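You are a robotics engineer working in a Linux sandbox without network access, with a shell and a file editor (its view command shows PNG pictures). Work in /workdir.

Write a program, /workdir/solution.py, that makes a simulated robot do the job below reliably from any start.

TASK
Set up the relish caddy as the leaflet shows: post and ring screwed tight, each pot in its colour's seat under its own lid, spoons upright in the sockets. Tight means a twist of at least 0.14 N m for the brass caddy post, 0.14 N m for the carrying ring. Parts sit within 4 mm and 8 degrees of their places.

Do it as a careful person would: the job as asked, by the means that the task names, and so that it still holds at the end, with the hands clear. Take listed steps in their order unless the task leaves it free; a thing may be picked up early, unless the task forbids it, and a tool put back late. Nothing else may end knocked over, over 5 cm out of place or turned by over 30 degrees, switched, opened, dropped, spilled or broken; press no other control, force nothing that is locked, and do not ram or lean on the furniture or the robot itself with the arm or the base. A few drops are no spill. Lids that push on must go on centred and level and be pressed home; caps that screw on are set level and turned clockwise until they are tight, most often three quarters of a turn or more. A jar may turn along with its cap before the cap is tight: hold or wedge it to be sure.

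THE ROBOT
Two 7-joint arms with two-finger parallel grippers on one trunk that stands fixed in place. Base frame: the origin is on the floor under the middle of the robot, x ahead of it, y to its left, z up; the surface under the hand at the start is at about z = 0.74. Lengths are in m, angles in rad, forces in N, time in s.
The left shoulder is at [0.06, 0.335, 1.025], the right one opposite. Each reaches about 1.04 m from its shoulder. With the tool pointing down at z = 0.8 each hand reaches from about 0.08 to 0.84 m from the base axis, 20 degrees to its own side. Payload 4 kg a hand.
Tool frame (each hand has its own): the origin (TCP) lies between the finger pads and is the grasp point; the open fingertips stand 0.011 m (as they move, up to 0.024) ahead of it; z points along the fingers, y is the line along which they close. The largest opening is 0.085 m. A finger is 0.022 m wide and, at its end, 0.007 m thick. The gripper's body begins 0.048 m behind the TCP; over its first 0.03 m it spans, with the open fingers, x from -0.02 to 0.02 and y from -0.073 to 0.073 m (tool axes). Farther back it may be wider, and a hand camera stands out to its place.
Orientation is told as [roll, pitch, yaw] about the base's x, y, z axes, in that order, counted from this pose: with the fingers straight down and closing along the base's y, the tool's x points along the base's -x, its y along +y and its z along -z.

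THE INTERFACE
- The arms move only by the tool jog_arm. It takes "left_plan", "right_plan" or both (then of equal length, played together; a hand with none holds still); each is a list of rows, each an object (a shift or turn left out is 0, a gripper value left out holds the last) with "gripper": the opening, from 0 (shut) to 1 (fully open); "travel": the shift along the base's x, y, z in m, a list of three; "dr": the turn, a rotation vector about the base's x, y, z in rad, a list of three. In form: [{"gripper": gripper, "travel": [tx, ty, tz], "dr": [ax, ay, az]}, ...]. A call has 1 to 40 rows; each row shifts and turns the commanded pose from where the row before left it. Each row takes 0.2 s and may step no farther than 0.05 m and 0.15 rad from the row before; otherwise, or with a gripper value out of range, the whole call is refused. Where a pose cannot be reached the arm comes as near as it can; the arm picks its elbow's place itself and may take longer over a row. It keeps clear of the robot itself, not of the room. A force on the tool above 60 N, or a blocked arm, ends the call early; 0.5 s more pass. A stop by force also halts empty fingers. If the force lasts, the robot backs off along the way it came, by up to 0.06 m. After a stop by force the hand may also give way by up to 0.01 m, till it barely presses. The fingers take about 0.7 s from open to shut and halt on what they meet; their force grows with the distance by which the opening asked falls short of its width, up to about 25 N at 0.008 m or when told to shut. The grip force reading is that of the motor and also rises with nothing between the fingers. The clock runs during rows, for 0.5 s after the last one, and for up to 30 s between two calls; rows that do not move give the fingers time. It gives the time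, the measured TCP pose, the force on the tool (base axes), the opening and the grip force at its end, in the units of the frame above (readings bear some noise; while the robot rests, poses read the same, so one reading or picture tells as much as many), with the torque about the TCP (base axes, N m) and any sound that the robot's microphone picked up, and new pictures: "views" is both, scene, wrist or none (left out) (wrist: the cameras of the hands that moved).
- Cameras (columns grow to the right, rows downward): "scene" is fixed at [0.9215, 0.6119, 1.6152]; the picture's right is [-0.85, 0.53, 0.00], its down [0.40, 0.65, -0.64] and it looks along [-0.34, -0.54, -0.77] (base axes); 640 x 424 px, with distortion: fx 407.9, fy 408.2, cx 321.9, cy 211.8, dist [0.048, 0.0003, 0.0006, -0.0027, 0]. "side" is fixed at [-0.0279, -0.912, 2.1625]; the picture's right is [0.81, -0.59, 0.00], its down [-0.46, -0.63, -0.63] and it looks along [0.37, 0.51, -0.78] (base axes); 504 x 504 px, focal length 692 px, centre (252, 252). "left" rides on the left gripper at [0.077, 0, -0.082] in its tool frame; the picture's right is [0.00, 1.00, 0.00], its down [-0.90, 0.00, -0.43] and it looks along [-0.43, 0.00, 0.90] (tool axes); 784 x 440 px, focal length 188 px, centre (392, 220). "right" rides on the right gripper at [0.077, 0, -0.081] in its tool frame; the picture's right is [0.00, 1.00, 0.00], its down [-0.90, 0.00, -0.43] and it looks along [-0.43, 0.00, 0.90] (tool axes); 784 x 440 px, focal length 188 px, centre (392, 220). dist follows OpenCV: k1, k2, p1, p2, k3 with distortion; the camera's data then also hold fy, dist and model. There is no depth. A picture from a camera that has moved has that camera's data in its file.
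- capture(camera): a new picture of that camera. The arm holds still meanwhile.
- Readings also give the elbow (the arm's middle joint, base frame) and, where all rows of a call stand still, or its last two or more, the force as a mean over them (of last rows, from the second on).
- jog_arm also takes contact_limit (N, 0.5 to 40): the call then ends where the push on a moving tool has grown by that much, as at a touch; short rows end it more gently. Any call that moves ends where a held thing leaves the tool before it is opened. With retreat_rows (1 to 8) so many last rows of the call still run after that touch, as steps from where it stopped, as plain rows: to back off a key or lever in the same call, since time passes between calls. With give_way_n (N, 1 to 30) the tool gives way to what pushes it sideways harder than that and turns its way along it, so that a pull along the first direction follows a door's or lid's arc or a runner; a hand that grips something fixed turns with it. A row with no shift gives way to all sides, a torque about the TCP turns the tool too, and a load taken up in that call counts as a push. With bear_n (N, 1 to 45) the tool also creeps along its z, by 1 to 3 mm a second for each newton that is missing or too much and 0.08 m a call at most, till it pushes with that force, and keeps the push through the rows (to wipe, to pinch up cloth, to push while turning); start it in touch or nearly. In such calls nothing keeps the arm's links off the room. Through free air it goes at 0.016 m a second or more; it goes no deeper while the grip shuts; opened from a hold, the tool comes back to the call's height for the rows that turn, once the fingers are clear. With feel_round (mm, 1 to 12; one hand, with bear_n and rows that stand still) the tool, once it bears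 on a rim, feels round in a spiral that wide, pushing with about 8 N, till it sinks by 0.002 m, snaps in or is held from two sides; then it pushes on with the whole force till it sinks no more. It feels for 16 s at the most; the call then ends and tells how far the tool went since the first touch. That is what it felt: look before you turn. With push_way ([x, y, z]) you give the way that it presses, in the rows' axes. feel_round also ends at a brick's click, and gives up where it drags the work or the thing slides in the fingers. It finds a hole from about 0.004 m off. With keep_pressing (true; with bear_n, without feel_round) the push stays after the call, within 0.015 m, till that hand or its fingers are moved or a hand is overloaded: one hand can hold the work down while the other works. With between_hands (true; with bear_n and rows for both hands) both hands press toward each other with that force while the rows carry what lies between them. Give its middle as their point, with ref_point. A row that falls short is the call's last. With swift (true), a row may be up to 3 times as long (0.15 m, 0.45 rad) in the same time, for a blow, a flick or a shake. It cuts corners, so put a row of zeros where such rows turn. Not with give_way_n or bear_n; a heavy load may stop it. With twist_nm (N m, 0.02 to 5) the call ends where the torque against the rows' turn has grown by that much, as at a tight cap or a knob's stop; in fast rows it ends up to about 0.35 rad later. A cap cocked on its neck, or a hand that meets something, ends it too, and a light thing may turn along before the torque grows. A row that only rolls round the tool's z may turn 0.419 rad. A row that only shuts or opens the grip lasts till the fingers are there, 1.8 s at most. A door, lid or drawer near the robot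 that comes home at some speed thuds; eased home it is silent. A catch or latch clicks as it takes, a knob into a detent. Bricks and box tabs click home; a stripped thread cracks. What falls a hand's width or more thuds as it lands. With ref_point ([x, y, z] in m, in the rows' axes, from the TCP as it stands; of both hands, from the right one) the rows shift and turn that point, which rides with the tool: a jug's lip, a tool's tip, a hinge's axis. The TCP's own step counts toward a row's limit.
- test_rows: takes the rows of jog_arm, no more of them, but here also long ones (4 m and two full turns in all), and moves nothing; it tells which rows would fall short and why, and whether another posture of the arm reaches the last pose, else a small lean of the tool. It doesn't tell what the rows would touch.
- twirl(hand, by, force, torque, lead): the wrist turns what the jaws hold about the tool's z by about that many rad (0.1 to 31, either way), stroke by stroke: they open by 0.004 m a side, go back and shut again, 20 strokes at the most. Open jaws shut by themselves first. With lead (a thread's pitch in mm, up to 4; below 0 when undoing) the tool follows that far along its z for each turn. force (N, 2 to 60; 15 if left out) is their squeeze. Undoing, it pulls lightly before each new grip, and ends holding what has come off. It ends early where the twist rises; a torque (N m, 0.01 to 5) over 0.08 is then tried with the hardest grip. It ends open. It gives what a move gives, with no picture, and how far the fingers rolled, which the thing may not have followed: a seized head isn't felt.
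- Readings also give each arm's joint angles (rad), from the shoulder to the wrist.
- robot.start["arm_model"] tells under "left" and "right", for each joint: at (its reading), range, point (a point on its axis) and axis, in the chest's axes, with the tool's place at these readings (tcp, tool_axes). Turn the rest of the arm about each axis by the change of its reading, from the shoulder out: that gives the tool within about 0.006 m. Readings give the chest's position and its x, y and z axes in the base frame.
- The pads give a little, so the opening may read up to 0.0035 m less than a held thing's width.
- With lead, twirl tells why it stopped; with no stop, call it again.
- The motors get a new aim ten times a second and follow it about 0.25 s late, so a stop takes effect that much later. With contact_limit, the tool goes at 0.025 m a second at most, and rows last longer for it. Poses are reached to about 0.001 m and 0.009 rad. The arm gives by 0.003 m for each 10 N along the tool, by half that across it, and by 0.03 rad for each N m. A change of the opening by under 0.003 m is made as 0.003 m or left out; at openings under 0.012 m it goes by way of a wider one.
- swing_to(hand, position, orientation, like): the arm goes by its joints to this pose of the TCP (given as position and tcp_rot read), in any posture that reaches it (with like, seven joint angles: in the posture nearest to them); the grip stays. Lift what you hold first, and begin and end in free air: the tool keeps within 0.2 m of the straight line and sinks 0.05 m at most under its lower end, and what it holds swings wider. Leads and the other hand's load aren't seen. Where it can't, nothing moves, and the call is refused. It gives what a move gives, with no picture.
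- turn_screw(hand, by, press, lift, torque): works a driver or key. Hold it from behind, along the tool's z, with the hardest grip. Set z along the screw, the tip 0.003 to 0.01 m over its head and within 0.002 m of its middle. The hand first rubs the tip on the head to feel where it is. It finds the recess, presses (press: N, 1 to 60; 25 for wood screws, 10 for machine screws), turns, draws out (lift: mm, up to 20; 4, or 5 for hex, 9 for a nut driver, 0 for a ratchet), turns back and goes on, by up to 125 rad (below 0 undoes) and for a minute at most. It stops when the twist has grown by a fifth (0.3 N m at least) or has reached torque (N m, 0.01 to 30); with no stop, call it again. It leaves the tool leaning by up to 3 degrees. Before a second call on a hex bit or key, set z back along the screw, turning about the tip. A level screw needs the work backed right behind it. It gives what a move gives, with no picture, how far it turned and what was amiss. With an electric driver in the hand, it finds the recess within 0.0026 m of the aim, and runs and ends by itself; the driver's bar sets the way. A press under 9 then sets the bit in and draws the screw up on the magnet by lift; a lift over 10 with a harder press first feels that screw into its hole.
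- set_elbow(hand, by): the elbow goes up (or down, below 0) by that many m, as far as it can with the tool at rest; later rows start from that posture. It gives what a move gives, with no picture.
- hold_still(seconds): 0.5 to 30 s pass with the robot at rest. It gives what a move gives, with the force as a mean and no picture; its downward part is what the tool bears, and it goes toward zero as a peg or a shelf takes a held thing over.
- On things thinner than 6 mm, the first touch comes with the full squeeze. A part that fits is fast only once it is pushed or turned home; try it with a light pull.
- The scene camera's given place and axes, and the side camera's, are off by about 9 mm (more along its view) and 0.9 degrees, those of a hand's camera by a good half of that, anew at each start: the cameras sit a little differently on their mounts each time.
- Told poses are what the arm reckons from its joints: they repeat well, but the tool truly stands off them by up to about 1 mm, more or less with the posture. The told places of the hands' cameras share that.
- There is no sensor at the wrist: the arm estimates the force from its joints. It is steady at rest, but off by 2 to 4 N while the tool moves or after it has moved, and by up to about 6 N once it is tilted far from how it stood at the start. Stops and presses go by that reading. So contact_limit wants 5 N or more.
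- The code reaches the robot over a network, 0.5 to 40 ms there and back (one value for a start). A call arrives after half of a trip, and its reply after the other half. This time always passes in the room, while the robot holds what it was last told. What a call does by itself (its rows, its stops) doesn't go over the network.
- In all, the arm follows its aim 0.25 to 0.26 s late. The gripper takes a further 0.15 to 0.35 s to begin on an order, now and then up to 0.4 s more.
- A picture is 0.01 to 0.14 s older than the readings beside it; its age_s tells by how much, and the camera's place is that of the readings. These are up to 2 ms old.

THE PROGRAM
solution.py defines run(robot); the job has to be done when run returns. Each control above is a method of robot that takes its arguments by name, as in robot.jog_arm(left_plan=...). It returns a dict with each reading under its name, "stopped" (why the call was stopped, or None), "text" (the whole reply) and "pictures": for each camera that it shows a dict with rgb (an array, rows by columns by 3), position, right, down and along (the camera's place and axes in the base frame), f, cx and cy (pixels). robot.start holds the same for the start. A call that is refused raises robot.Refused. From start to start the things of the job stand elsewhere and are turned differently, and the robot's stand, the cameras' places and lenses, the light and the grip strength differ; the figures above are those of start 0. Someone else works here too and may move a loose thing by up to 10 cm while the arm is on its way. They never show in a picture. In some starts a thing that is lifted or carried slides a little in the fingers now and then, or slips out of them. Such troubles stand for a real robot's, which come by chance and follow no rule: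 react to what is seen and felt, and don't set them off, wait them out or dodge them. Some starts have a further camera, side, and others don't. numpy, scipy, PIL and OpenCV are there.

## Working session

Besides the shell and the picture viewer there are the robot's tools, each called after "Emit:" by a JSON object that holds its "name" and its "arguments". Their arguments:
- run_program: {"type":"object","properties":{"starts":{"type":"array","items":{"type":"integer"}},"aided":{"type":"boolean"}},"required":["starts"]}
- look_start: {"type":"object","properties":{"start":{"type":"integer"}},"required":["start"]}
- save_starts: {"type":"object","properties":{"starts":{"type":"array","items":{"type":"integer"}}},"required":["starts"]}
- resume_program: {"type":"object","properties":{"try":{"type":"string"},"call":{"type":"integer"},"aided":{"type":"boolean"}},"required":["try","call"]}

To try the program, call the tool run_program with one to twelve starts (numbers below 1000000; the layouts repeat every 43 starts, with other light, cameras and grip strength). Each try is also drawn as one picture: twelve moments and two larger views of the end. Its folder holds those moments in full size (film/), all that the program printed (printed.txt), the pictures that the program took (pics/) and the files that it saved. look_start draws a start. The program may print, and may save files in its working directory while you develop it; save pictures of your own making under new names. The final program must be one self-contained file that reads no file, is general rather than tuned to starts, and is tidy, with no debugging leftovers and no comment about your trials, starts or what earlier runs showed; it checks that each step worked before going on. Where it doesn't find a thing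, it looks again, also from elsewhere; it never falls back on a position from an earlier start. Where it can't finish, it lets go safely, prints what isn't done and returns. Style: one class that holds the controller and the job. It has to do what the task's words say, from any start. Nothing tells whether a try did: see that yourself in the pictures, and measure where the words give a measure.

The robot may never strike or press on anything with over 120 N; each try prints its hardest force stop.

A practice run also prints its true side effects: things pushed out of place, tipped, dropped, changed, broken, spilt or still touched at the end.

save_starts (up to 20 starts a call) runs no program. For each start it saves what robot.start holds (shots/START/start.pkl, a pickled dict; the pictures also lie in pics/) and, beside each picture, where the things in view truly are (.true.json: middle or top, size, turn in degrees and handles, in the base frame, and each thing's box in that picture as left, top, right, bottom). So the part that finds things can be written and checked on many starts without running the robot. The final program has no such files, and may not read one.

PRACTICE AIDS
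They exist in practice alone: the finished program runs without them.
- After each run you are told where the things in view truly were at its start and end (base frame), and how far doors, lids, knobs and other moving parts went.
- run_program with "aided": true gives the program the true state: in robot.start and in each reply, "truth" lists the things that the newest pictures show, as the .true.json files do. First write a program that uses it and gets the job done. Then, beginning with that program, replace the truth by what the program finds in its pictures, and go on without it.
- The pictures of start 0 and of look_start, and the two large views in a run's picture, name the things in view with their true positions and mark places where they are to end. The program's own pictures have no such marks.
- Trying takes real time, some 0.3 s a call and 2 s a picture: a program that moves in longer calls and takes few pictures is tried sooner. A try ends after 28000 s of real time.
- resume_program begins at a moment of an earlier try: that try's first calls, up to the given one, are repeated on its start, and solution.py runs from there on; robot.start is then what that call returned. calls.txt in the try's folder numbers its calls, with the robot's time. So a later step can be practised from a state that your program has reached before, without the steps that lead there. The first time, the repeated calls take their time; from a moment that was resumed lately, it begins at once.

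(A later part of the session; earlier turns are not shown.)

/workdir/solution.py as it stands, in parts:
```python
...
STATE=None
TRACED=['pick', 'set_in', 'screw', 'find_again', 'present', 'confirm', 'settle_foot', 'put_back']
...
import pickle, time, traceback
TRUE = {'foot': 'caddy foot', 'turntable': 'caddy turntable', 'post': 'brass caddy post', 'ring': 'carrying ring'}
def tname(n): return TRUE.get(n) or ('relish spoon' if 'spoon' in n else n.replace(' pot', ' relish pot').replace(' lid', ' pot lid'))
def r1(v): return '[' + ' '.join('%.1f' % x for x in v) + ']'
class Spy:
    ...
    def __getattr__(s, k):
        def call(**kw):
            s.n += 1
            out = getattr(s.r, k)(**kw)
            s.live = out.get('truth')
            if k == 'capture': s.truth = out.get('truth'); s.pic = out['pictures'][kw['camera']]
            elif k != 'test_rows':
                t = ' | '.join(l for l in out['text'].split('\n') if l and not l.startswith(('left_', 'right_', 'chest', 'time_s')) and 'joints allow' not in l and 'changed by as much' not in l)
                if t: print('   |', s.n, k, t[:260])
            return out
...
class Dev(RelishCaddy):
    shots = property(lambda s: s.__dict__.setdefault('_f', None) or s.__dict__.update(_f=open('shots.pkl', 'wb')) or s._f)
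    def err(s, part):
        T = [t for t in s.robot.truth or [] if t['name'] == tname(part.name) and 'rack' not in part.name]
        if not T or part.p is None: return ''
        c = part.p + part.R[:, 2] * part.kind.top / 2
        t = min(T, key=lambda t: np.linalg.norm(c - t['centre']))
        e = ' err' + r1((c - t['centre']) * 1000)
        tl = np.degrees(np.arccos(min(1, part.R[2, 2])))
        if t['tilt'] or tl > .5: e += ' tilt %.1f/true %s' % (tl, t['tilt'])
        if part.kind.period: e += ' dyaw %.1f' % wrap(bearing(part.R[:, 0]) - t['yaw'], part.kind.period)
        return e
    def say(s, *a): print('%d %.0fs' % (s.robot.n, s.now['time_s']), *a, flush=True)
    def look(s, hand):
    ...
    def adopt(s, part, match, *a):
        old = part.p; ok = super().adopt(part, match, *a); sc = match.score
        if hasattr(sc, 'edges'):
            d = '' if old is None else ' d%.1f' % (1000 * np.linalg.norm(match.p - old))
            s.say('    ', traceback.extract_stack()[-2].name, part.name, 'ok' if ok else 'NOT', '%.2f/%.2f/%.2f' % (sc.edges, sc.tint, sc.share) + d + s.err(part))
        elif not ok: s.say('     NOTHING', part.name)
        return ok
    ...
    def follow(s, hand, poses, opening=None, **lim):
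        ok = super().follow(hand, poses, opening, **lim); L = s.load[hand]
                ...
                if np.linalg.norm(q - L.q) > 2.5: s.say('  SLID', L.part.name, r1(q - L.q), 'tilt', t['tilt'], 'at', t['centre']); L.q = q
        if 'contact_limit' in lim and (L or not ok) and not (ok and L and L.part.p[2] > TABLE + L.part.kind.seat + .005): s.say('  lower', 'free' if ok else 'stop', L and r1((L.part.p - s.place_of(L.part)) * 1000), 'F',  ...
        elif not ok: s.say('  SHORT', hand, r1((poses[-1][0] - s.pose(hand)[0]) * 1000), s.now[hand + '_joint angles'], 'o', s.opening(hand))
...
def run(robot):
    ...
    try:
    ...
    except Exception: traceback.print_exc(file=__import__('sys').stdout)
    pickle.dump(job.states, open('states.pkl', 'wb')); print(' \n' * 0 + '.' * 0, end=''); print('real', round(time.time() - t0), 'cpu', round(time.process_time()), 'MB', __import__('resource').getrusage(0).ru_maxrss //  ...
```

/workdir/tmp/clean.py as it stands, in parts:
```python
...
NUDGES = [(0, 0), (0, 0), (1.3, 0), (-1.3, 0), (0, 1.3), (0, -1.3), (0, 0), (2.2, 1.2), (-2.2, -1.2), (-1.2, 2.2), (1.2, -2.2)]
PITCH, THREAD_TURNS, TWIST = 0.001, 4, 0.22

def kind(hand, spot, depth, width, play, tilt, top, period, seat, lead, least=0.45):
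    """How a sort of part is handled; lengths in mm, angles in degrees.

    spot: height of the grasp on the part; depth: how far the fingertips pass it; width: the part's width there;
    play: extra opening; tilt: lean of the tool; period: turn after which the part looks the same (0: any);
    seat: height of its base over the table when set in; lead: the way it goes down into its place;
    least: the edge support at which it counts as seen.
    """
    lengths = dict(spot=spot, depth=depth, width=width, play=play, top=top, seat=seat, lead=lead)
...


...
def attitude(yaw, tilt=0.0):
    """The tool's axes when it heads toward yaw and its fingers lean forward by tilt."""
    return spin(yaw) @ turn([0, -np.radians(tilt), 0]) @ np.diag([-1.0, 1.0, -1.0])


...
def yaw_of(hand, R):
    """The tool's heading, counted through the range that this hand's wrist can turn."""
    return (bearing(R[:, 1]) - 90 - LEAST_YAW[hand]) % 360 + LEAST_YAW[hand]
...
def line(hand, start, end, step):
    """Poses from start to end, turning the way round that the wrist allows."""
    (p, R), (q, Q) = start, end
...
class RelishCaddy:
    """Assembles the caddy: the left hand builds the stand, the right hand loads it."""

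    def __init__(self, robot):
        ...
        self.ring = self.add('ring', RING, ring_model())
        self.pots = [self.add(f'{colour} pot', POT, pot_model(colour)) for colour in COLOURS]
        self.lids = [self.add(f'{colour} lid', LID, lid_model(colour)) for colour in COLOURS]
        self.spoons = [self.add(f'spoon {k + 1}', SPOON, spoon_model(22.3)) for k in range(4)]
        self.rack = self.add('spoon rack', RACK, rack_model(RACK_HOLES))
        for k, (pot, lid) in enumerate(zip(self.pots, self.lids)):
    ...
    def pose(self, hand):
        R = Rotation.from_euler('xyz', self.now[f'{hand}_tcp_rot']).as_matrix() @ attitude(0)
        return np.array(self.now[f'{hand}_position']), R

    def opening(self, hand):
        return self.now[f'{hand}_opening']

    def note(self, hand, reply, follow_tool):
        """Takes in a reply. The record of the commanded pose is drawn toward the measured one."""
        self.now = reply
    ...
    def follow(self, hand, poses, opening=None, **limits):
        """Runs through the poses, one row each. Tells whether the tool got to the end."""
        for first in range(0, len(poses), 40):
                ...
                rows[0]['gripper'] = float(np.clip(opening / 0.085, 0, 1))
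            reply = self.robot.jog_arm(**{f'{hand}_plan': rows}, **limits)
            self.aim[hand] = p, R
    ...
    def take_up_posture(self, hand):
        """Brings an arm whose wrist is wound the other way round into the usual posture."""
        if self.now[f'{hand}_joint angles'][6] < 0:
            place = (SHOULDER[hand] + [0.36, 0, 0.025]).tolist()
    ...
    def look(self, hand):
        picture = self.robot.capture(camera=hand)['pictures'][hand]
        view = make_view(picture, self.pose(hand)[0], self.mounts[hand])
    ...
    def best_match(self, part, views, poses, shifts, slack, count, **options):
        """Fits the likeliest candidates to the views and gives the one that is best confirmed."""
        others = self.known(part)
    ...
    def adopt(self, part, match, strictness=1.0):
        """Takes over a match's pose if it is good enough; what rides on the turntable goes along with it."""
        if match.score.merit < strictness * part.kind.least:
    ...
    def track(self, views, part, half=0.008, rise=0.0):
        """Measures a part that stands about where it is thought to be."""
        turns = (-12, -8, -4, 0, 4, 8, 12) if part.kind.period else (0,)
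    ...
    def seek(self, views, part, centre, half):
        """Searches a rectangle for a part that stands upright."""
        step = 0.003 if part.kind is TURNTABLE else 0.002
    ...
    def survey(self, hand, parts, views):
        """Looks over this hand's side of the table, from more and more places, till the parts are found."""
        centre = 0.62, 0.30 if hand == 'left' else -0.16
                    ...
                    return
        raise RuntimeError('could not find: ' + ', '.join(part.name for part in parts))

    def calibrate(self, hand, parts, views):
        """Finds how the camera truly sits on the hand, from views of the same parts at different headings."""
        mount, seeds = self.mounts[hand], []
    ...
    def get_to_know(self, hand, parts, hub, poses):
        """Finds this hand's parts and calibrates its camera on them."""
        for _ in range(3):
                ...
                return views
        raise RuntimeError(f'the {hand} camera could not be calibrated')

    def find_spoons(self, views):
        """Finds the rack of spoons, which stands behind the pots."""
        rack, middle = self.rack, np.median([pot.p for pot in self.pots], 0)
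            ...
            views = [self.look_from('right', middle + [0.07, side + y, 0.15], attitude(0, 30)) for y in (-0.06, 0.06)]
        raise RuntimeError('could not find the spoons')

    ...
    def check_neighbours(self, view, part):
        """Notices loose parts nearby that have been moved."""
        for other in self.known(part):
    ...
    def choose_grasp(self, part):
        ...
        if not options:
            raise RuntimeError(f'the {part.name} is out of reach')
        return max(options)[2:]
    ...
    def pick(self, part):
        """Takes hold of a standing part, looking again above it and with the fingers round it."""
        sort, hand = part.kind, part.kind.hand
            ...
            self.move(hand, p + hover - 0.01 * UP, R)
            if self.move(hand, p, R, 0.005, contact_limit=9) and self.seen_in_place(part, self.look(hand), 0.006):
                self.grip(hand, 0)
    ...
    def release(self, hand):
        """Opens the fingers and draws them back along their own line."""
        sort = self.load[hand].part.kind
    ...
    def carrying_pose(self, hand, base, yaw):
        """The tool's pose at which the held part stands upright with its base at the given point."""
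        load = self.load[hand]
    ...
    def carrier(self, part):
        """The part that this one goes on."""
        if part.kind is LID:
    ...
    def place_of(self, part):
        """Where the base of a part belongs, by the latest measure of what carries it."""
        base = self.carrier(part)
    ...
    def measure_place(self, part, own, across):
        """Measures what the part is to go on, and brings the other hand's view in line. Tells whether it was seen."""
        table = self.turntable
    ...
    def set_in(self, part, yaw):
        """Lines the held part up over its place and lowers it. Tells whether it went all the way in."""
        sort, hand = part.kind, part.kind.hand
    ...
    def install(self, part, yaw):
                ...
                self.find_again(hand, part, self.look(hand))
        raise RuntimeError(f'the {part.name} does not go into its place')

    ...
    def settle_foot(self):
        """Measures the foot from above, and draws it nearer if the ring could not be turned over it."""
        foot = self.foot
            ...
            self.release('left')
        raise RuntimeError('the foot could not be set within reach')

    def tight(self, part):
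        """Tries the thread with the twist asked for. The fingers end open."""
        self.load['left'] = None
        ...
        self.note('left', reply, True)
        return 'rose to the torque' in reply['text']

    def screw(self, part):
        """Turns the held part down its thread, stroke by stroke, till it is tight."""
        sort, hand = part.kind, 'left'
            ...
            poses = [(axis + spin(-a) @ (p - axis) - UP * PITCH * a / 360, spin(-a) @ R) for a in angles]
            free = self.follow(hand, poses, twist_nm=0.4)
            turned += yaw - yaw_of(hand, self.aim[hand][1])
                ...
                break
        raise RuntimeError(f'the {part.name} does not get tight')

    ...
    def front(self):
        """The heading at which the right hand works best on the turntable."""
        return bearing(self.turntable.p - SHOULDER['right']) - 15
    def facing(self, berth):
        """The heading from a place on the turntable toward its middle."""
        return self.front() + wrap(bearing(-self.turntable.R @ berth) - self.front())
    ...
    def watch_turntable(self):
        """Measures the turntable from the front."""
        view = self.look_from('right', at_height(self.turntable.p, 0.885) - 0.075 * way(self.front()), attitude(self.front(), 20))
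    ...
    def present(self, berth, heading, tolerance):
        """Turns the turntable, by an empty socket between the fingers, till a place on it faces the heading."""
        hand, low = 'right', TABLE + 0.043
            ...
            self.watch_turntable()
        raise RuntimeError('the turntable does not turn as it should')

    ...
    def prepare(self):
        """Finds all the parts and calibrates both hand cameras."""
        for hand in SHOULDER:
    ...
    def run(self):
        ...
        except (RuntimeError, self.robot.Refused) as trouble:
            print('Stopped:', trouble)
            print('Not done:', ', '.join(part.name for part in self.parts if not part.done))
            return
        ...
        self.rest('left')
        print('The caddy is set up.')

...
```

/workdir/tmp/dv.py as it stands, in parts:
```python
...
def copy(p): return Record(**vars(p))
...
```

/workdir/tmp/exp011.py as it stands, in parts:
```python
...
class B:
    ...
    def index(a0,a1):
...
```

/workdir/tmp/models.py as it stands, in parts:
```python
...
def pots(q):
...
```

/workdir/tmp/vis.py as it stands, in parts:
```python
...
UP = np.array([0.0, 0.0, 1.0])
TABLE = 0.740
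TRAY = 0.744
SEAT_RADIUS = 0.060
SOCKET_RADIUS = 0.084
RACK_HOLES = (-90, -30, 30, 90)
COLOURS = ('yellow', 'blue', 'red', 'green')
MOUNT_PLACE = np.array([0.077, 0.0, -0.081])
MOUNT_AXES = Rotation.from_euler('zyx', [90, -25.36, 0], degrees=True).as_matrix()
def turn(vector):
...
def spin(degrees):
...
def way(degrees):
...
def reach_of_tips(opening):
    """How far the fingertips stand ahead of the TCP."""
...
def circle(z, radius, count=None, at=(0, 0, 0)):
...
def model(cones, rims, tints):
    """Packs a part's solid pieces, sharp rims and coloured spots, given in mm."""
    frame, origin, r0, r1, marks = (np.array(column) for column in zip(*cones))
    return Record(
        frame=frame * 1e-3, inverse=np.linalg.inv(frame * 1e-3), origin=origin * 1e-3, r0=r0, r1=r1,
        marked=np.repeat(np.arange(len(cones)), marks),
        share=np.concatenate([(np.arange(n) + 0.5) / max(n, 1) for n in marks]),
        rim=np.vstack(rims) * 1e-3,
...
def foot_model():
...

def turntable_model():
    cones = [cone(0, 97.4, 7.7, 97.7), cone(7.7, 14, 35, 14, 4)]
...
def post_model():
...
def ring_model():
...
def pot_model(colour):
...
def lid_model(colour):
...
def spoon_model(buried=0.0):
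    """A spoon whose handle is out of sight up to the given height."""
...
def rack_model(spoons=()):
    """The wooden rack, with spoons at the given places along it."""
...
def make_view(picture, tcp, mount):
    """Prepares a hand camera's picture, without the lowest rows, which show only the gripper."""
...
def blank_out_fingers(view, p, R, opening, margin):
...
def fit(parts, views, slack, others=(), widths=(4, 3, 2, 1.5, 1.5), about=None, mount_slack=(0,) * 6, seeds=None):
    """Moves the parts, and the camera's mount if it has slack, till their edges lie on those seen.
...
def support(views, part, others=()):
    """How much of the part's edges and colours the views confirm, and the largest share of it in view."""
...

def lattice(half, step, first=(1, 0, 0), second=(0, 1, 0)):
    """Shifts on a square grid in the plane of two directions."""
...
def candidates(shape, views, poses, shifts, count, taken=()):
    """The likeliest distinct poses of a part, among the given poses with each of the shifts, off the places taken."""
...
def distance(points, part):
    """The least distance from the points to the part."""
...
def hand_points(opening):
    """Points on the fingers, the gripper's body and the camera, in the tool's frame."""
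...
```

```bash
cd /workdir; cp tmp/job.py tmp/job_v17.py; cp tmp/vis.py tmp/vis_v17.py
python3 - <<'E'
p='/workdir/tmp/vis.py'; s=open(p).read()
def rep(a,b):
    global s
    assert s.count(a)==1,(s.count(a),a)
    s=s.replace(a,b)
rep('''    frame, origin, r0, r1, marks = (np.array(column) for column in zip(*cones))
    return Record(
''','''    frame, origin, r0, r1, marks = (np.array(column) for column in zip(*cones))
    ends = [circle(z, r, int(np.clip(r, 4, 24))) @ axes.T + at for axes, at, *radii, _ in cones for z, r in enumerate(radii)]
    return Record(
        skin=np.vstack(ends) * 1e-3,
''')
rep('''def lattice(half,''','''def lowest(part):
    return part.p[2] + (part.shape.skin @ part.R[2]).min()


def lattice(half,''')
open(p,'w').write(s)
E
cat > tmp/job.py <<'E'
SHOULDER = {'left': np.array([0.06, 0.335, 1.025]), 'right': np.array([0.06, -0.335, 1.025])}
SIDE = {'left': 1, 'right': -1}
OTHER = {'left': 'right', 'right': 'left'}
ELBOW_UP = {'left': [0.0, 0.6, -0.6, 1.3, 0.3, 1.4, 2.5], 'right': [-0.6, 0.6, -1.4, 1.4, 0.6, 1.6, 2.4]}
LEAST_YAW = {'left': -45, 'right': -285}
REST = {'left': [0.52, 0.52, 0.98], 'right': [0.52, -0.27, 0.98]}
STATIONS = {'left': [(0.66, 0.22), (0.66, 0.48), (0.60, 0.02), (0.54, 0.34), (0.54, 0.60), (0.50, 0.14)],
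            'right': [(0.66, -0.34), (0.64, -0.10), (0.56, 0.08), (0.54, -0.22), (0.60, -0.50), (0.50, -0.02)]}
WRIST, ARM_FOLDED, ARM_STRETCHED = 0.3095, 0.28, 0.728
NUDGES = [(0, 0), (0, 0), (1.3, 0), (-1.3, 0), (0, 1.3), (0, -1.3), (0, 0), (2.2, 1.2), (-2.2, -1.2)]
PITCH, THREAD_TURNS, TWIST = 0.001, 4, 0.22


def kind(hand, tilt, period, least, pitches, **lengths):
    """How a sort of part is handled; lengths in mm, angles in degrees.

    tilt: lean of the tool; period: turn after which the part looks the same (0: any); least: the support at which
    it counts as seen; pitches: leans at which it may rest after a fall; top: its height; seat: height of its base
    over the table when set in; lead: the way it goes down into its place; grasp: height and width at which it is
    held, girth: the same when it lies; depth: how far the fingertips pass that spot; play: extra opening.
    """
    lengths.setdefault('girth', lengths['grasp'])
    sort = Record(hand=hand, tilt=tilt, period=period, least=least, pitches=pitches,
                  **{name: np.multiply(value, 1e-3) for name, value in lengths.items()})
    sort.spot, sort.width = sort.grasp
    return sort


FOOT = kind('left', 0, 0, 0.45, (0,), top=67, seat=0, lead=0, grasp=(44, 13), depth=12, play=24)
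TURNTABLE = kind('left', 0, 360, 0.36, (0, 10, 20, 30), top=35, seat=20, lead=47, grasp=(24, 28), depth=12, play=16)
POST = kind('left', 0, 0, 0.45, (0, 87, 75, 100), top=94, seat=60, lead=7, grasp=(64.5, 26), depth=14, play=16)
RING = kind('left', 0, 180, 0.45, (0, 96, 82, 110), top=56, seat=145, lead=5, grasp=(34, 5.5), girth=(34, 44),
            depth=9, play=26)
POT = kind('right', 30, 0, 0.48, (0, 90, 15, 75, 105, 30, 60, 45, 180, 165, 120), top=55, seat=28, lead=10,
           grasp=(38, 50), girth=(32, 50), depth=13, play=13)
LID = kind('right', 30, 0, 0.48, (0, 15, 135, 30, 150, 120, 45, 180, 165, 60, 75, 90, 105), top=30, seat=76.5, lead=7,
           grasp=(25, 18), girth=(8, 49.5), depth=5, play=16)
SPOON = kind('right', 40, 360, 0.36, (0, 90, 78, 102, 66), top=98, seat=28, lead=22, grasp=(46, 6), depth=8, play=28)
RACK = kind('right', 0, 360, 0.38, (0,), top=22, seat=0, lead=0, grasp=(0, 0), depth=0, play=0)


def attitude(yaw, tilt=0.0):
    """The tool's axes when it heads toward yaw and its fingers lean forward by tilt."""
    return spin(yaw) @ turn([0, -np.radians(tilt), 0]) @ np.diag([-1.0, 1.0, -1.0])


def rotation_vector(R):
    return Rotation.from_matrix(R).as_rotvec()


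def bearing(vector):
    return np.degrees(np.arctan2(vector[1], vector[0]))


def wrap(degrees, period=360):
    return (degrees + period / 2) % period - period / 2


def angle_between(a, b):
    return np.degrees(np.arctan2(np.linalg.norm(np.cross(a, b)), np.dot(a, b)))


def aligning(a, b):
    """The least rotation that takes the direction a to the direction b."""
    normal = np.cross(a, b)
    return turn(normal / max(np.linalg.norm(normal), 1e-9) * np.radians(angle_between(a, b)))


def at_height(p, z):
    return np.array([p[0], p[1], z])


def middle(part, sort=None):
    return part.p + (sort or part.kind).top / 2 * part.R[:, 2]


def yaw_of(hand, R):
    """The tool's heading, counted through the range that this hand's wrist can turn."""
    return (bearing(R[:, 1]) - 90 - LEAST_YAW[hand]) % 360 + LEAST_YAW[hand]


def within_reach(hand, p, R):
    arm = p - WRIST * R[:, 2] - SHOULDER[hand]
    roll = SIDE[hand] * (yaw_of(hand, R) - bearing(arm))
    return ARM_FOLDED < np.linalg.norm(arm) < ARM_STRETCHED and -25 < roll < 325


def line(hand, start, end, step):
    """Poses from start to end, turning the way round that the wrist allows."""
    (p, R), (q, Q) = start, end
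    first, last = yaw_of(hand, R), yaw_of(hand, Q)
    lean = rotation_vector(spin(-last) @ Q @ (spin(-first) @ R).T)
    angle = np.radians(abs(last - first)) + np.linalg.norm(lean)
    count = int(max(1, np.ceil(np.linalg.norm(q - p) / step), np.ceil(angle / 0.14)))
    return [(p + t * (q - p), spin(first + t * (last - first)) @ turn(t * lean) @ spin(-first) @ R)
            for t in np.arange(1, count + 1) / count]


def grasp_point(part, R, spot, width):
    """Where the TCP stands when a tool with these axes holds the part at the spot."""
    return part.p + spot * part.R[:, 2] - R[:, 2] * (reach_of_tips(width) - part.kind.depth)


def grasp_pose(part, yaw, tilt):
    R = attitude(yaw, tilt)
    return grasp_point(part, R, *part.kind.grasp), R


def resting_poses(part, pitch, level):
    """The part's poses at one lean, with its middle over the origin and its lowest point at the level."""
    sort, poses = part.kind, []
    headings = int(np.ceil(np.sin(np.radians(pitch)) * max(sort.top, 0.04) * np.pi / 0.006 + 1e-6))
    for heading in np.arange(headings) * 360 / headings:
        spins = range(0, sort.period, 10 if sort is TURNTABLE else 30) if sort.period and pitch < 45 else [heading]
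        for own in spins:
            R = spin(heading) @ turn([np.radians(pitch), 0, 0]) @ spin(own - heading)
            poses.append((at_height(-sort.top / 2 * R[:, 2], level - (part.shape.skin @ R[2]).min()), R))
    return poses


def tiling(centre, half, step):
    """Shifts within one tile, and the middles of the tiles that cover a rectangle."""
    tile = 23 * step
    xs, ys = (c + tile * (np.arange(n) - (n - 1) / 2) for c, n in zip(centre, np.ceil(2 * np.array(half) / tile)))
    return lattice(11 * step, step), [np.array([x, y, 0]) for x in xs for y in ys]


class RelishCaddy:
    """Assembles the caddy: the left hand builds the stand, the right hand loads it."""

    def __init__(self, robot):
        self.robot = robot
        self.now = robot.start
        self.aim = {hand: self.pose(hand) for hand in SHOULDER}
        self.mounts = {hand: Record(p=MOUNT_PLACE, R=MOUNT_AXES, margin=17) for hand in SHOULDER}
        self.load = {hand: None for hand in SHOULDER}
        self.tray_spots = {}
        self.parts = []
        self.foot = self.add('foot', FOOT, foot_model())
        self.turntable = self.add('turntable', TURNTABLE, turntable_model())
        self.post = self.add('post', POST, post_model())
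        self.ring = self.add('ring', RING, ring_model())
        self.pots = [self.add(f'{colour} pot', POT, pot_model(colour)) for colour in COLOURS]
        self.lids = [self.add(f'{colour} lid', LID, lid_model(colour)) for colour in COLOURS]
        self.spoons = [self.add(f'spoon {k + 1}', SPOON, spoon_model(22.3)) for k in range(4)]
        self.rack = self.add('spoon rack', RACK, rack_model(RACK_HOLES))
        for k, (pot, lid) in enumerate(zip(self.pots, self.lids)):
            pot.berth = lid.berth = SEAT_RADIUS * way(45 + 90 * k)

    def add(self, name, sort, shape):
        part = Record(name=name, kind=sort, shape=shape, p=None, R=np.eye(3), berth=np.zeros(3),
                      fallen=False, mounted=False, tight=False, done=False)
        self.parts.append(part)
        return part

    def known(self, but=None):
        return [part for part in self.parts if part.p is not None and part is not but]

    # Moving

    def pose(self, hand):
        R = Rotation.from_euler('xyz', self.now[f'{hand}_tcp_rot']).as_matrix() @ attitude(0)
        return np.array(self.now[f'{hand}_position']), R

    def opening(self, hand):
        return self.now[f'{hand}_opening']

    def holding(self, hand):
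        return self.load[hand] is not None and self.opening(hand) > 0.002

    def note(self, hand, reply, follow_tool):
        """Takes in a reply. The record of the commanded pose is drawn toward the measured one."""
        self.now = reply
        (p, R), (q, Q) = self.aim[hand], self.pose(hand)
        share = 1.0 if follow_tool else 0.5
        self.aim[hand] = p + share * (q - p), turn(share * rotation_vector(Q @ R.T)) @ R
        load = self.load[hand]
        if load:
            load.part.p, load.part.R = q + Q @ load.p, Q @ load.R

    def follow(self, hand, poses, opening=None, **limits):
        """Runs through the poses, one row each. Tells whether the tool got to the end."""
        for first in range(0, len(poses), 40):
            rows, (p, R) = [], self.aim[hand]
            for q, Q in poses[first:first + 40]:
                shift, twist = np.round(q - p, 4), np.round(rotation_vector(Q @ R.T), 4)
                rows.append({'travel': shift.tolist(), 'dr': twist.tolist()})
                p, R = p + shift, turn(twist) @ R
            if opening is not None:
                rows[0]['gripper'] = float(np.clip(opening / 0.085, 0, 1))
            reply = self.robot.jog_arm(**{f'{hand}_plan': rows}, **limits)
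            self.aim[hand] = p, R
            short = bool(reply['stopped']) or np.linalg.norm(reply[f'{hand}_position'] - p) > 0.008
            self.note(hand, reply, short)
            if short:
                return False
        return True

    def move(self, hand, p, R=None, step=0.03, **options):
        end = np.array(p), self.aim[hand][1] if R is None else R
        return self.follow(hand, line(hand, self.aim[hand], end, step), **options)

    def shift(self, hand, by, **options):
        return self.move(hand, self.aim[hand][0] + by, **options)

    def grip(self, hand, opening):
        self.follow(hand, [self.aim[hand]], opening)

    def gap(self, points, spare=None):
        """The least distance of the points from the known parts, up to 0.05."""
        gaps = [0.05]
        for part in self.known(spare):
            near = points[np.linalg.norm(points - part.p, axis=1) < 0.15]
            if len(near):
                gaps.append(distance(near, part))
        return min(gaps)

    def swept(self, hand, poses, opening, slide=0.0):
        """Points on the hand and on its load at the poses; the load may have slid down by so much."""
        local, load = hand_points(opening), self.load[hand]
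        points = [p + local @ R.T for p, R in poses]
        if load:
            body = load.p + load.part.shape.skin @ load.R.T
            points += [p + body @ R.T - sag * UP for p, R in poses for sag in {0, slide / 2, slide}]
        return np.vstack(points)

    def clearance(self, hand, poses, opening, slide=0.0):
        load = self.load[hand]
        return self.gap(self.swept(hand, poses, opening, slide), load and load.part)

    def travel(self, hand, p, R, opening=None):
        """Goes up, across and down, as low as clears the parts, also if the load slides in the fingers."""
        (start, S), load = self.aim[hand], self.load[hand]
        wide = max(self.opening(hand), opening or 0)
        slide = min(0.03, load.part.kind.top - load.part.kind.spot + load.part.kind.depth) if load else 0
        for z in np.arange(max(start[2], p[2]), 1.1, 0.008):
            over, above = (at_height(start, z), S), (at_height(p, z), R)
            across = line(hand, over, above, 0.012)
            high = self.swept(hand, across, wide)[:, 2].min() > TRAY + 0.064
            if high and self.clearance(hand, across, wide, slide) > 0.009:
                break
        poses = []
        for a, b in ((start, S), over), (over, above), (above, (np.array(p), R)):
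            if np.linalg.norm(a[0] - b[0]) + np.abs(a[1] - b[1]).max() > 1e-4:
                poses += line(hand, a, b, 0.025 if load else 0.04) + [b]
        return self.follow(hand, poses, opening)

    def rest(self, hand):
        R = attitude(130 * SIDE[hand], -45)
        if np.linalg.norm(self.aim[hand][0] - REST[hand]) > 0.01:
            self.travel(hand, np.array(REST[hand]), R)

    def take_up_posture(self, hand):
        """Brings an arm whose wrist is wound the other way round into the usual posture."""
        if self.now[f'{hand}_joint angles'][6] < 0:
            place = (SHOULDER[hand] + [0.36, 0, 0.025]).tolist()
            reply = self.robot.swing_to(hand=hand, position=place, orientation=[0, 0, 0], like=ELBOW_UP[hand])
            self.note(hand, reply, True)

    # Looking

    def look(self, hand):
        picture = self.robot.capture(camera=hand)['pictures'][hand]
        view = make_view(picture, self.pose(hand)[0], self.mounts[hand])
        blank_out_fingers(view, view.p, view.R, self.opening(hand), view.mount.margin)
        blank_out_fingers(view, *self.pose(OTHER[hand]), self.opening(OTHER[hand]), 3)
        return view

    def look_from(self, hand, p, R):
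        """Takes a picture from the nearest pose that the empty hand can reach with room to spare."""
        p = np.array(p)
        for _ in range(120):
            arm = p - WRIST * R[:, 2] - SHOULDER[hand]
            if np.linalg.norm(arm) > ARM_STRETCHED:
                p[:2] -= 0.01 * arm[:2]
            elif self.clearance(hand, [(p, R)], 0) < 0.018 or p[2] < TRAY + 0.09:
                p[2] += 0.004
            else:
                break
        self.travel(hand, p, R, 0)
        return self.look(hand)

    def look_across(self, hand, point):
        """A view of a point from the hand's own side, with the camera above the fingers."""
        for azimuth in SIDE[hand] * np.array([130, 115, 145, 100, 85]):
            R = attitude(azimuth, -45)
            p = point + 0.165 * way(azimuth) + 0.095 * UP - R @ MOUNT_PLACE
            if within_reach(hand, p, R):
                break
        return self.look_from(hand, p, R)

    def look_over(self, hand, point, height):
        """Two views down on a point."""
        yaw = bearing(point - SHOULDER[hand]) + 15 * SIDE[hand]
        tilt = 0 if within_reach(hand, at_height(point, TRAY + height + 0.05), attitude(yaw)) else 20
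        ahead = 0.05 - 0.005 * tilt
        return [self.look_from(hand, at_height(point, TRAY + height) + spin(yaw) @ [ahead, side, 0], attitude(yaw, tilt))
                for side in (-0.055, 0.055)]

    def best_match(self, part, views, poses, shifts, slack, count, **options):
        """Fits the likeliest candidates to the views and gives the one that is best confirmed."""
        others = self.known(part)
        best = Record(score=Record(merit=0.0))
        twins = [other.p for other in others if other.kind is part.kind]
        for guess in candidates(part.shape, views, poses, shifts, count, twins):
            fit([guess], views, slack, others, **options)
            guess.score = support(views, guess, others)
            if guess.score.merit > best.score.merit:
                best = guess
        return best

    def adopt(self, part, match, strictness=1.0):
        """Takes over a match's pose if it is good enough; what rides on the turntable goes along with it."""
        if match.score.merit < strictness * part.kind.least:
            return False
        if part is self.turntable and part.mounted:
            change = match.R @ part.R.T
            for rider in self.pots + self.lids + self.spoons:
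                if rider.mounted:
                    rider.p, rider.R = match.p + change @ (rider.p - part.p), change @ rider.R
            for other in self.foot, self.post, self.ring:
                if other.mounted:
                    other.p = other.p + match.p - part.p
        part.p, part.R = match.p, match.R
        return True

    def track(self, views, part, half=0.008):
        """Measures a part that stands about where it is thought to be."""
        turns = (-12, -8, -4, 0, 4, 8, 12) if part.kind.period else (0,)
        slack = [0.01, 0.01, 0, 0, 0, 0.2 * bool(part.kind.period)]
        poses = [(part.p, spin(angle) @ part.R) for angle in turns]
        return self.adopt(part, self.best_match(part, views, poses, lattice(half, 0.001), slack, 2))

    def still_there(self, part, view):
        """Tells whether a view shows the standing part where it is thought to be."""
        lean = 0.03 * (part.kind is SPOON)
        slack = [0.003, 0.003, 0, lean, lean, 0.2 * bool(part.kind.period)]
        match = self.best_match(part, [view], [(part.p, part.R)], lattice(0.003, 0.001), slack, 1)
        self.report(part, match)
        return match.score.merit > 0.75 * part.kind.least and np.linalg.norm(match.p - part.p) < 0.006

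    def report(self, part, match):
        pass

    def seek(self, views, part, centre, half, strictness=1.0):
        """Searches a rectangle for a part that stands upright."""
        shifts, tiles = tiling(centre, half, 0.003 if part.kind is TURNTABLE else 0.002)
        z = TABLE + part.kind.seat if part.mounted or part.kind is FOOT else TRAY
        turns = range(0, part.kind.period or 1, 4 if part.kind is RACK else 10 if part.kind is TURNTABLE else 30)
        poses = [(tile + z * UP, spin(angle)) for tile in tiles for angle in turns]
        slack = [0.01, 0.01, 0.005, 0, 0, 0.2 * bool(part.kind.period)]
        match = self.best_match(part, views, poses, shifts, slack, 8)
        if match.score.merit < part.kind.least:
            return False
        if views[0].mount.margin < 10:
            slack[2] = 0
            matches = [self.best_match(part, views, [(at_height(match.p, height), match.R)], lattice(0.01, 0.001), slack, 1)
                       for height in ([z] if part.mounted else [TABLE, TRAY])]
            match = max(matches, key=lambda found: found.score.merit)
        else:
            match.p = at_height(match.p, z)
        return self.adopt(part, match, strictness)

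    def seek_fallen(self, views, part, centre, half):
        """Searches a square for a part that rests in any attitude, on the table or on the caddy."""
        sort = part.kind
        shifts, tiles = tiling(centre, (half, half), 0.003 if sort is TURNTABLE else 0.002)
        slack = [0.01, 0.01, 0.008, 0.2, 0.2, 0.2]
        rests = [(0, TABLE + sort.seat)] + [(pitch, level) for count in (slice(2), slice(2, None))
                                            for level in (0.742, 0.755, 0.768) for pitch in sort.pitches[count]]
        best = Record(score=Record(merit=0.0))
        for pitch, level in rests:
            poses = [(tile + p, R) for p, R in resting_poses(part, pitch, level) for tile in tiles]
            match = self.best_match(part, views, poses, shifts, slack, 4, widths=(5, 4, 3, 2, 1.5, 1.5))
            if match.score.merit > best.score.merit and lowest(match) > TABLE - 0.004:
                best = match
            if best.score.merit > 0.68:
                break
        return self.adopt(part, best)

    def survey(self, hand, parts, views):
        """Looks over this hand's side of the table, from more and more places, till the parts are found."""
        centre = 0.62, 0.30 if hand == 'left' else -0.16
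        for count, place in enumerate(STATIONS[hand]):
            views.append(self.look_from(hand, [*place, 0.96], attitude(20 if hand == 'left' else -5)))
            if count:
                parts = [part for part in parts if not self.seek(views[-2:], part, centre, (0.21, 0.40))]
                if not parts:
                    return
        raise RuntimeError('could not find: ' + ', '.join(part.name for part in parts))

    def calibrate(self, hand, parts, views):
        """Finds how the camera truly sits on the hand, from views of the same parts at different headings."""
        mount, seeds = self.mounts[hand], []
        for view in views:
            seeds.append([])
            for part in parts:
                slack = [0.01, 0.01, 0.008, 0.02, 0.02, 0.1 * bool(part.kind.period)]
                seed = self.best_match(part, [view], [(part.p, part.R)], lattice(0.026, 0.002), slack, 1,
                                       widths=(5, 4, 3, 2, 1.5))
                seeds[-1].append(seed if seed.score.merit > 0.45 and seed.score.share > 0.6 else None)
        if sum(any(row) for row in seeds) < len(views) - 1:
            return False
        fit(parts, views, [0.02, 0.02, 0, 0, 0, 0.1], parts, (2, 2, 2, 1.5, 1.5, 1.5),
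            mount_slack=[0.006] * 3 + [0.01] * 3, seeds=seeds)
        mount.margin = 7
        return np.median([support(views, part, parts).edges for part in parts]) > 0.45

    def get_to_know(self, hand, parts, hub, poses):
        """Finds this hand's parts and calibrates its camera on them."""
        for _ in range(3):
            self.mounts[hand] = Record(p=MOUNT_PLACE, R=MOUNT_AXES, margin=17)
            views = []
            self.survey(hand, parts, views)
            centre = np.mean([part.p for part in hub], 0)
            views += [self.look_from(hand, centre + offset, attitude(yaw, tilt)) for offset, yaw, tilt in poses]
            if self.calibrate(hand, parts, views):
                centre = np.mean([part.p for part in hub], 0)
                self.tray_spots[hand] = [centre + share * (part.p - centre) for share in (0, 0.5, 0.9) for part in hub]
                return views
        raise RuntimeError(f'the {hand} camera could not be calibrated')

    def find_spoons(self, views):
        """Finds the rack of spoons, which stands behind the pots."""
        rack, centre = self.rack, np.median([pot.p for pot in self.pots], 0)
        for side in (0.0, -0.08, 0.08):
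            if self.seek(views, rack, centre[:2] + [0.08, 0], (0.045, 0.09)):
                rack.shape, rack.done = rack_model(), True
                for spoon, x in zip(self.spoons, RACK_HOLES):
                    spoon.p, spoon.R = rack.p + 1e-3 * x * rack.R[:, 0], rack.R
                return
            views = [self.look_from('right', centre + [0.07, side + y, 0.15], attitude(0, 30)) for y in (-0.06, 0.06)]
        raise RuntimeError('could not find the spoons')

    def find_again(self, part):
        """Finds a part that was moved or has fallen: round where it last was, then all over the table."""
        own, last = part.kind.hand, middle(part)
        places = [(own, last, 0.11), (own, last, 0.20)]
        places += [(hand, np.array([0.58, y, TRAY]), 0.20) for hand, ys in (('right', (0.0, -0.3)), ('left', (0.2, 0.5)))
                   for y in ys]
        for hand, centre, half in places:
            self.rest(OTHER[hand])
            part.p = part.p if part.mounted else None
            views = self.look_over(hand, centre, half + 0.02)
            if part.mounted or part.kind is FOOT:
                if self.seek(views, part, centre[:2], (half, half)):
                    return
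            elif self.seek_fallen(views, part, centre[:2], half):
                if np.linalg.norm((middle(part) - centre)[:2]) > 0.05 or half > 0.15:
                    centre, part.p = middle(part), None
                    if not self.seek_fallen(self.look_over(hand, centre, 0.12), part, centre[:2], 0.02):
                        continue
                self.classify(part)
                return
        raise RuntimeError(f'the {part.name} is lost')

    def classify(self, part):
        """Notes whether a part that was found sits in its place, stands level on the table or tray, or has fallen."""
        if part.kind is SPOON:
            part.berth = self.nearest_socket(part) if self.in_place(part, self.nearest_socket(part)) else part.berth
        level = TRAY if part.p[2] > (TABLE + TRAY) / 2 else TABLE
        part.mounted = self.carrier(part).mounted and self.in_place(part, part.berth)
        part.fallen = not part.mounted and (abs(part.p[2] - level) > 0.003 or angle_between(part.R[:, 2], UP) > 5)
        if not part.fallen:
            part.p = self.place_of(part) if part.mounted else at_height(middle(part), level)
            part.R = aligning(part.R[:, 2], UP) @ part.R

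    def check_neighbours(self, view, part):
        """Notices loose parts nearby that have been moved."""
        for other in self.known(part):
            loose = not other.mounted and not other.fallen and other.kind not in (SPOON, RACK)
            if loose and np.linalg.norm(other.p - part.p) < 0.2:
                score = support([view], other, self.known())
                if score.share > 0.7 and score.tint < 0.6:
                    self.seek([view], other, other.p[:2], (0.12, 0.12), 1.2)

    def measure_load(self, hand, views):
        """Measures how the held part sits between the fingers. Gives how far it has slid since the last measure."""
        load, (p, R) = self.load[hand], self.pose(hand)
        part, before = load.part, middle(load.part)
        pivot = p + reach_of_tips(self.opening(hand)) * R[:, 2]
        swings = [turn(np.radians(angle) * R[:, 1]) for angle in (0, -5, 5, -10, 10, -16, 16, -23, 23)]
        poses = [(pivot + swing @ (part.p - pivot), swing @ part.R) for swing in swings]
        slack = [0.003, 0.001, 0.003, 0.004, 0.04, 0.05 * bool(part.kind.period)]
        slides = lattice(0.018, 0.001, R[:, 0], R[:, 2]) - 0.014 * UP
        kept = self.best_match(part, views, poses[:1], np.zeros((1, 3)), slack, 1, about=(p, R))
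        slid = self.best_match(part, views, poses, slides, slack, 4, about=(p, R))
        self.adopt(part, slid if slid.score.merit > kept.score.merit + 0.04 else kept, 0.7)
        load.p, load.R = (part.p - p) @ R, R.T @ part.R
        return np.linalg.norm(middle(part) - before)

    # Taking and putting down

    def choose_grasp(self, part):
        """The heading and lean at which the hand can take a standing part with room to spare."""
        sort, hand = part.kind, part.kind.hand
        own = bearing(part.R[:, 0])
        if sort is RING:
            yaws = [(own - 30) % 180 + 30]
        elif sort is TURNTABLE:
            yaws = [(own - 15) % 90 + 15]
        elif hand == 'left':
            yaws = [30, 60, 90, 120, 150, 180]
        else:
            yaws = [0, 10, -10, 20, -20, 30, -30, 45, -45, 60, -60, -75, -90]
        options = []
        for tilt in (0, 15, 30) if sort is FOOT else (sort.tilt,):
            for yaw in yaws:
                p, R = grasp_pose(part, yaw, tilt)
                if within_reach(hand, p + 0.02 * UP, R):
                    points = self.swept(hand, [(p + z * UP, R) for z in (0, 0.012, 0.025)], sort.width + sort.play)
                    options.append((min(self.gap(points, part), 0.004), -len(options), yaw, tilt))
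        return max(options)[2:] if options and max(options)[0] > 0 else None

    def close_on(self, hand, part, width):
        """Shuts the fingers, and tells whether they hold the part by the expected width."""
        self.grip(hand, 0)
        if abs(self.opening(hand) - width) > 0.0035:
            return False
        p, R = self.pose(hand)
        spot = part.p + part.kind.spot * part.R[:, 2]
        self.load[hand] = Record(part=part, p=(part.p - p) @ R - [0, (spot - p) @ R[:, 1], 0], R=R.T @ part.R)
        part.mounted = False
        return True

    def pick(self, part):
        """Takes hold of a standing part, looking again above it and with the fingers round it."""
        sort, hand = part.kind, part.kind.hand
        hover = UP * (sort.top - sort.spot + sort.depth + 0.022)
        for _ in range(4):
            grasp = self.choose_grasp(part)
            if grasp is None:
                part.fallen = True
                return False
            planned, R = grasp_pose(part, *grasp)
            self.travel(hand, planned + hover, R, sort.width + sort.play)
            view = self.look(hand)
            if not self.track([view], part):
                if sort is SPOON or not self.seek([view], part, part.p[:2], (0.12, 0.12), 1.2):
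                    return False
                continue
            self.check_neighbours(view, part)
            p, R = grasp_pose(part, *grasp)
            if np.linalg.norm(p - planned) > 0.01 or self.choose_grasp(part) is None:
                continue
            p, R = grasp_pose(part, *self.choose_grasp(part))
            if abs(yaw_of(hand, R) - grasp[0]) > 8:
                continue
            self.move(hand, p + hover - 0.01 * UP, R)
            if self.move(hand, p, R, 0.005, contact_limit=9) and self.still_there(part, self.look(hand)):
                if self.close_on(hand, part, sort.width):
                    return True
                self.grip(hand, sort.width + sort.play)
            self.shift(hand, hover, step=0.015)
        return False

    def lift(self, hand):
        """Raises what the hand has taken, and tells whether it stays firm between the fingers."""
        part = self.load[hand].part
        self.shift(hand, 0.03 * UP, step=0.01)
        if part.kind is SPOON:
            part.shape = spoon_model()
            return self.holding(hand)
        return self.holding(hand) and self.measure_load(hand, [self.look(hand)]) < 0.009

    def release(self, hand, part):
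        """Opens the fingers and draws them back along their own line."""
        sort = part.kind
        self.load[hand] = None
        self.grip(hand, max(sort.width, self.opening(hand)) + sort.play)
        self.shift(hand, -self.aim[hand][1][:, 2] * (sort.top - sort.spot + sort.depth + 0.015), step=0.015)

    def holds(self, part, hand):
        """The ways to take a fallen part, each with a cost that favours those by which it can be stood up."""
        sort, axis = part.kind, part.R[:, 2]
        leaning = axis[2] > 0.7
        spot, width = sort.grasp if leaning else sort.girth
        for yaw in bearing(part.R[:, 0] if leaning else axis) + np.arange(0, 360, 10):
            for tilt in (0, -15, 15, -30, -45) + (30,) * int(leaning):
                R = attitude(yaw, tilt)
                closing = R[:, 1] - (R[:, 1] @ axis) * axis
                if sort is RING:
                    closing = (R[:, 1] @ part.R[:, int(leaning)]) * part.R[:, int(leaning)]
                if angle_between(R[:, 1], closing) > 25 or np.linalg.norm(closing) < 0.5:
                    continue
                R = aligning(R[:, 1], closing) @ R
                p = grasp_point(part, R, spot, width)
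                sunk = lowest(part) + 0.001 - (p + hand_points(width) @ R.T)[:, 2].min()
                p = p + max(sunk, 0) * UP
                if not within_reach(hand, p + 0.03 * UP, R):
                    continue
                opening = width + min(sort.play, 0.016)
                gap = self.gap(self.swept(hand, [(p - back * R[:, 2], R) for back in (0, 0.015, 0.03, 0.045)], opening))
                stands = self.stands_up(part, hand, axis @ R)
                cost = (100 * (not stands) + 50 * (hand != sort.hand) + 4e4 * max(0.0035 - gap, 0)
                        + 0.3 * abs(tilt) + 1e3 * abs(R[2, 1]) * width)
                yield Record(cost=cost, hand=hand, p=p, R=R, width=width, opening=opening, stands=stands,
                             grounded=sunk > 0 and (part.p + spot * axis)[2] < lowest(part) + 0.009)

    @staticmethod
    def righting_tilt(axis):
        """The lean of the tool that stands a part upright, from the part's axis in the tool's frame."""
        return -np.degrees(np.arctan2(axis[0], -axis[2]))

    def stands_up(self, part, hand, axis):
        """Whether the hand can lean far enough to stand the part up; a lid falls upright from far over."""
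        tilt = self.righting_tilt(axis)
        if part.kind is SPOON:
            return hand == SPOON.hand and 15 < tilt < 52
        return abs(tilt) < (105 if part.kind is LID else 52)

    def gather(self, part):
        """Takes up a fallen part and puts it down handier than it was; a spoon that can be righted is kept."""
        holds = [hold for hand in SHOULDER for hold in self.holds(part, hand)]
        if not holds:
            raise RuntimeError(f'the {part.name} is out of reach')
        hold = min(holds, key=lambda option: option.cost)
        hand, back = hold.hand, -0.045 * hold.R[:, 2]
        self.rest(OTHER[hand])
        self.travel(hand, hold.p + back, hold.R, hold.opening)
        self.move(hand, hold.p + back / 4, hold.R, 0.005, contact_limit=8)
        self.move(hand, hold.p - 0.004 * hold.grounded * UP, hold.R, 0.002, contact_limit=6)
        if hold.grounded:
            self.shift(hand, 0.0015 * UP)
        if not self.close_on(hand, part, hold.width):
            self.grip(hand, hold.opening)
            self.shift(hand, back, step=0.015)
            return
        part.fallen = False
        self.shift(hand, 0.03 * UP, step=0.01)
        if self.holding(hand) and not (part.kind is SPOON and hold.stands):
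            self.put_down(hand)

    def put_down(self, hand):
        """Sets the held part on a free spot of its tray: upright if it can, else lying with its top toward the arm."""
        load, options = self.load[hand], []
        part, axis = load.part, load.R[:, 2]
        tilt = self.righting_tilt(axis)
        upright = part.kind is not SPOON and self.stands_up(part, hand, axis)
        tilt = np.clip(tilt, -52, 52) if upright else np.clip(tilt - np.copysign(90, tilt), -50, 20)
        for spot in self.tray_spots[part.kind.hand]:
            home = bearing(SHOULDER[part.kind.hand] - spot)
            for yaw in range(0, 360, 15):
                R = attitude(yaw, tilt)
                laid = Record(p=np.zeros(3), R=R @ load.R, shape=part.shape, kind=part.kind)
                p = at_height(spot - middle(laid), TRAY - lowest(laid)) - R @ load.p
                astray = abs(wrap(bearing(-R[:, 2] if upright else R @ axis) - home))
                if within_reach(hand, p + 0.04 * UP, R) and (upright or astray < 50):
                    room = self.gap(at_height(spot, TRAY + 0.02)[None], part)
                    gap = self.clearance(hand, [(p, R), (p - 0.04 * R[:, 2], R)], self.opening(hand) + part.kind.play)
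                    options.append((min(gap, 0.008) + 0.1 * room - 1e-5 * astray, -len(options), p, R))
        if not options:
            raise RuntimeError(f'there is no place to put the {part.name} down')
        p, R = max(options)[2:]
        self.travel(hand, p + 0.035 * UP, R)
        if self.holding(hand):
            self.move(hand, p - 0.008 * UP, R, 0.004, contact_limit=7)
        self.release(hand, part)

    # Setting in

    def carrier(self, part):
        """The part that this one goes on."""
        if part.kind is LID:
            return self.pots[COLOURS.index(part.name.split()[0])]
        return self.foot if part is self.turntable else self.post if part is self.ring else self.turntable

    def place_of(self, part, berth=None):
        """Where the base of a part belongs, by the latest measure of what carries it."""
        base = self.carrier(part)
        offset = base.R @ (part.berth if berth is None else berth) if base is self.turntable else 0
        return at_height(base.p + offset, TABLE + part.kind.seat - PITCH * THREAD_TURNS * part.tight)

    def in_place(self, part, berth, match=None):
        """Whether the part, or a match for it, stands upright in its place."""
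        match = match or part
        error = middle(match, part.kind) - self.place_of(part, berth) - part.kind.top / 2 * UP
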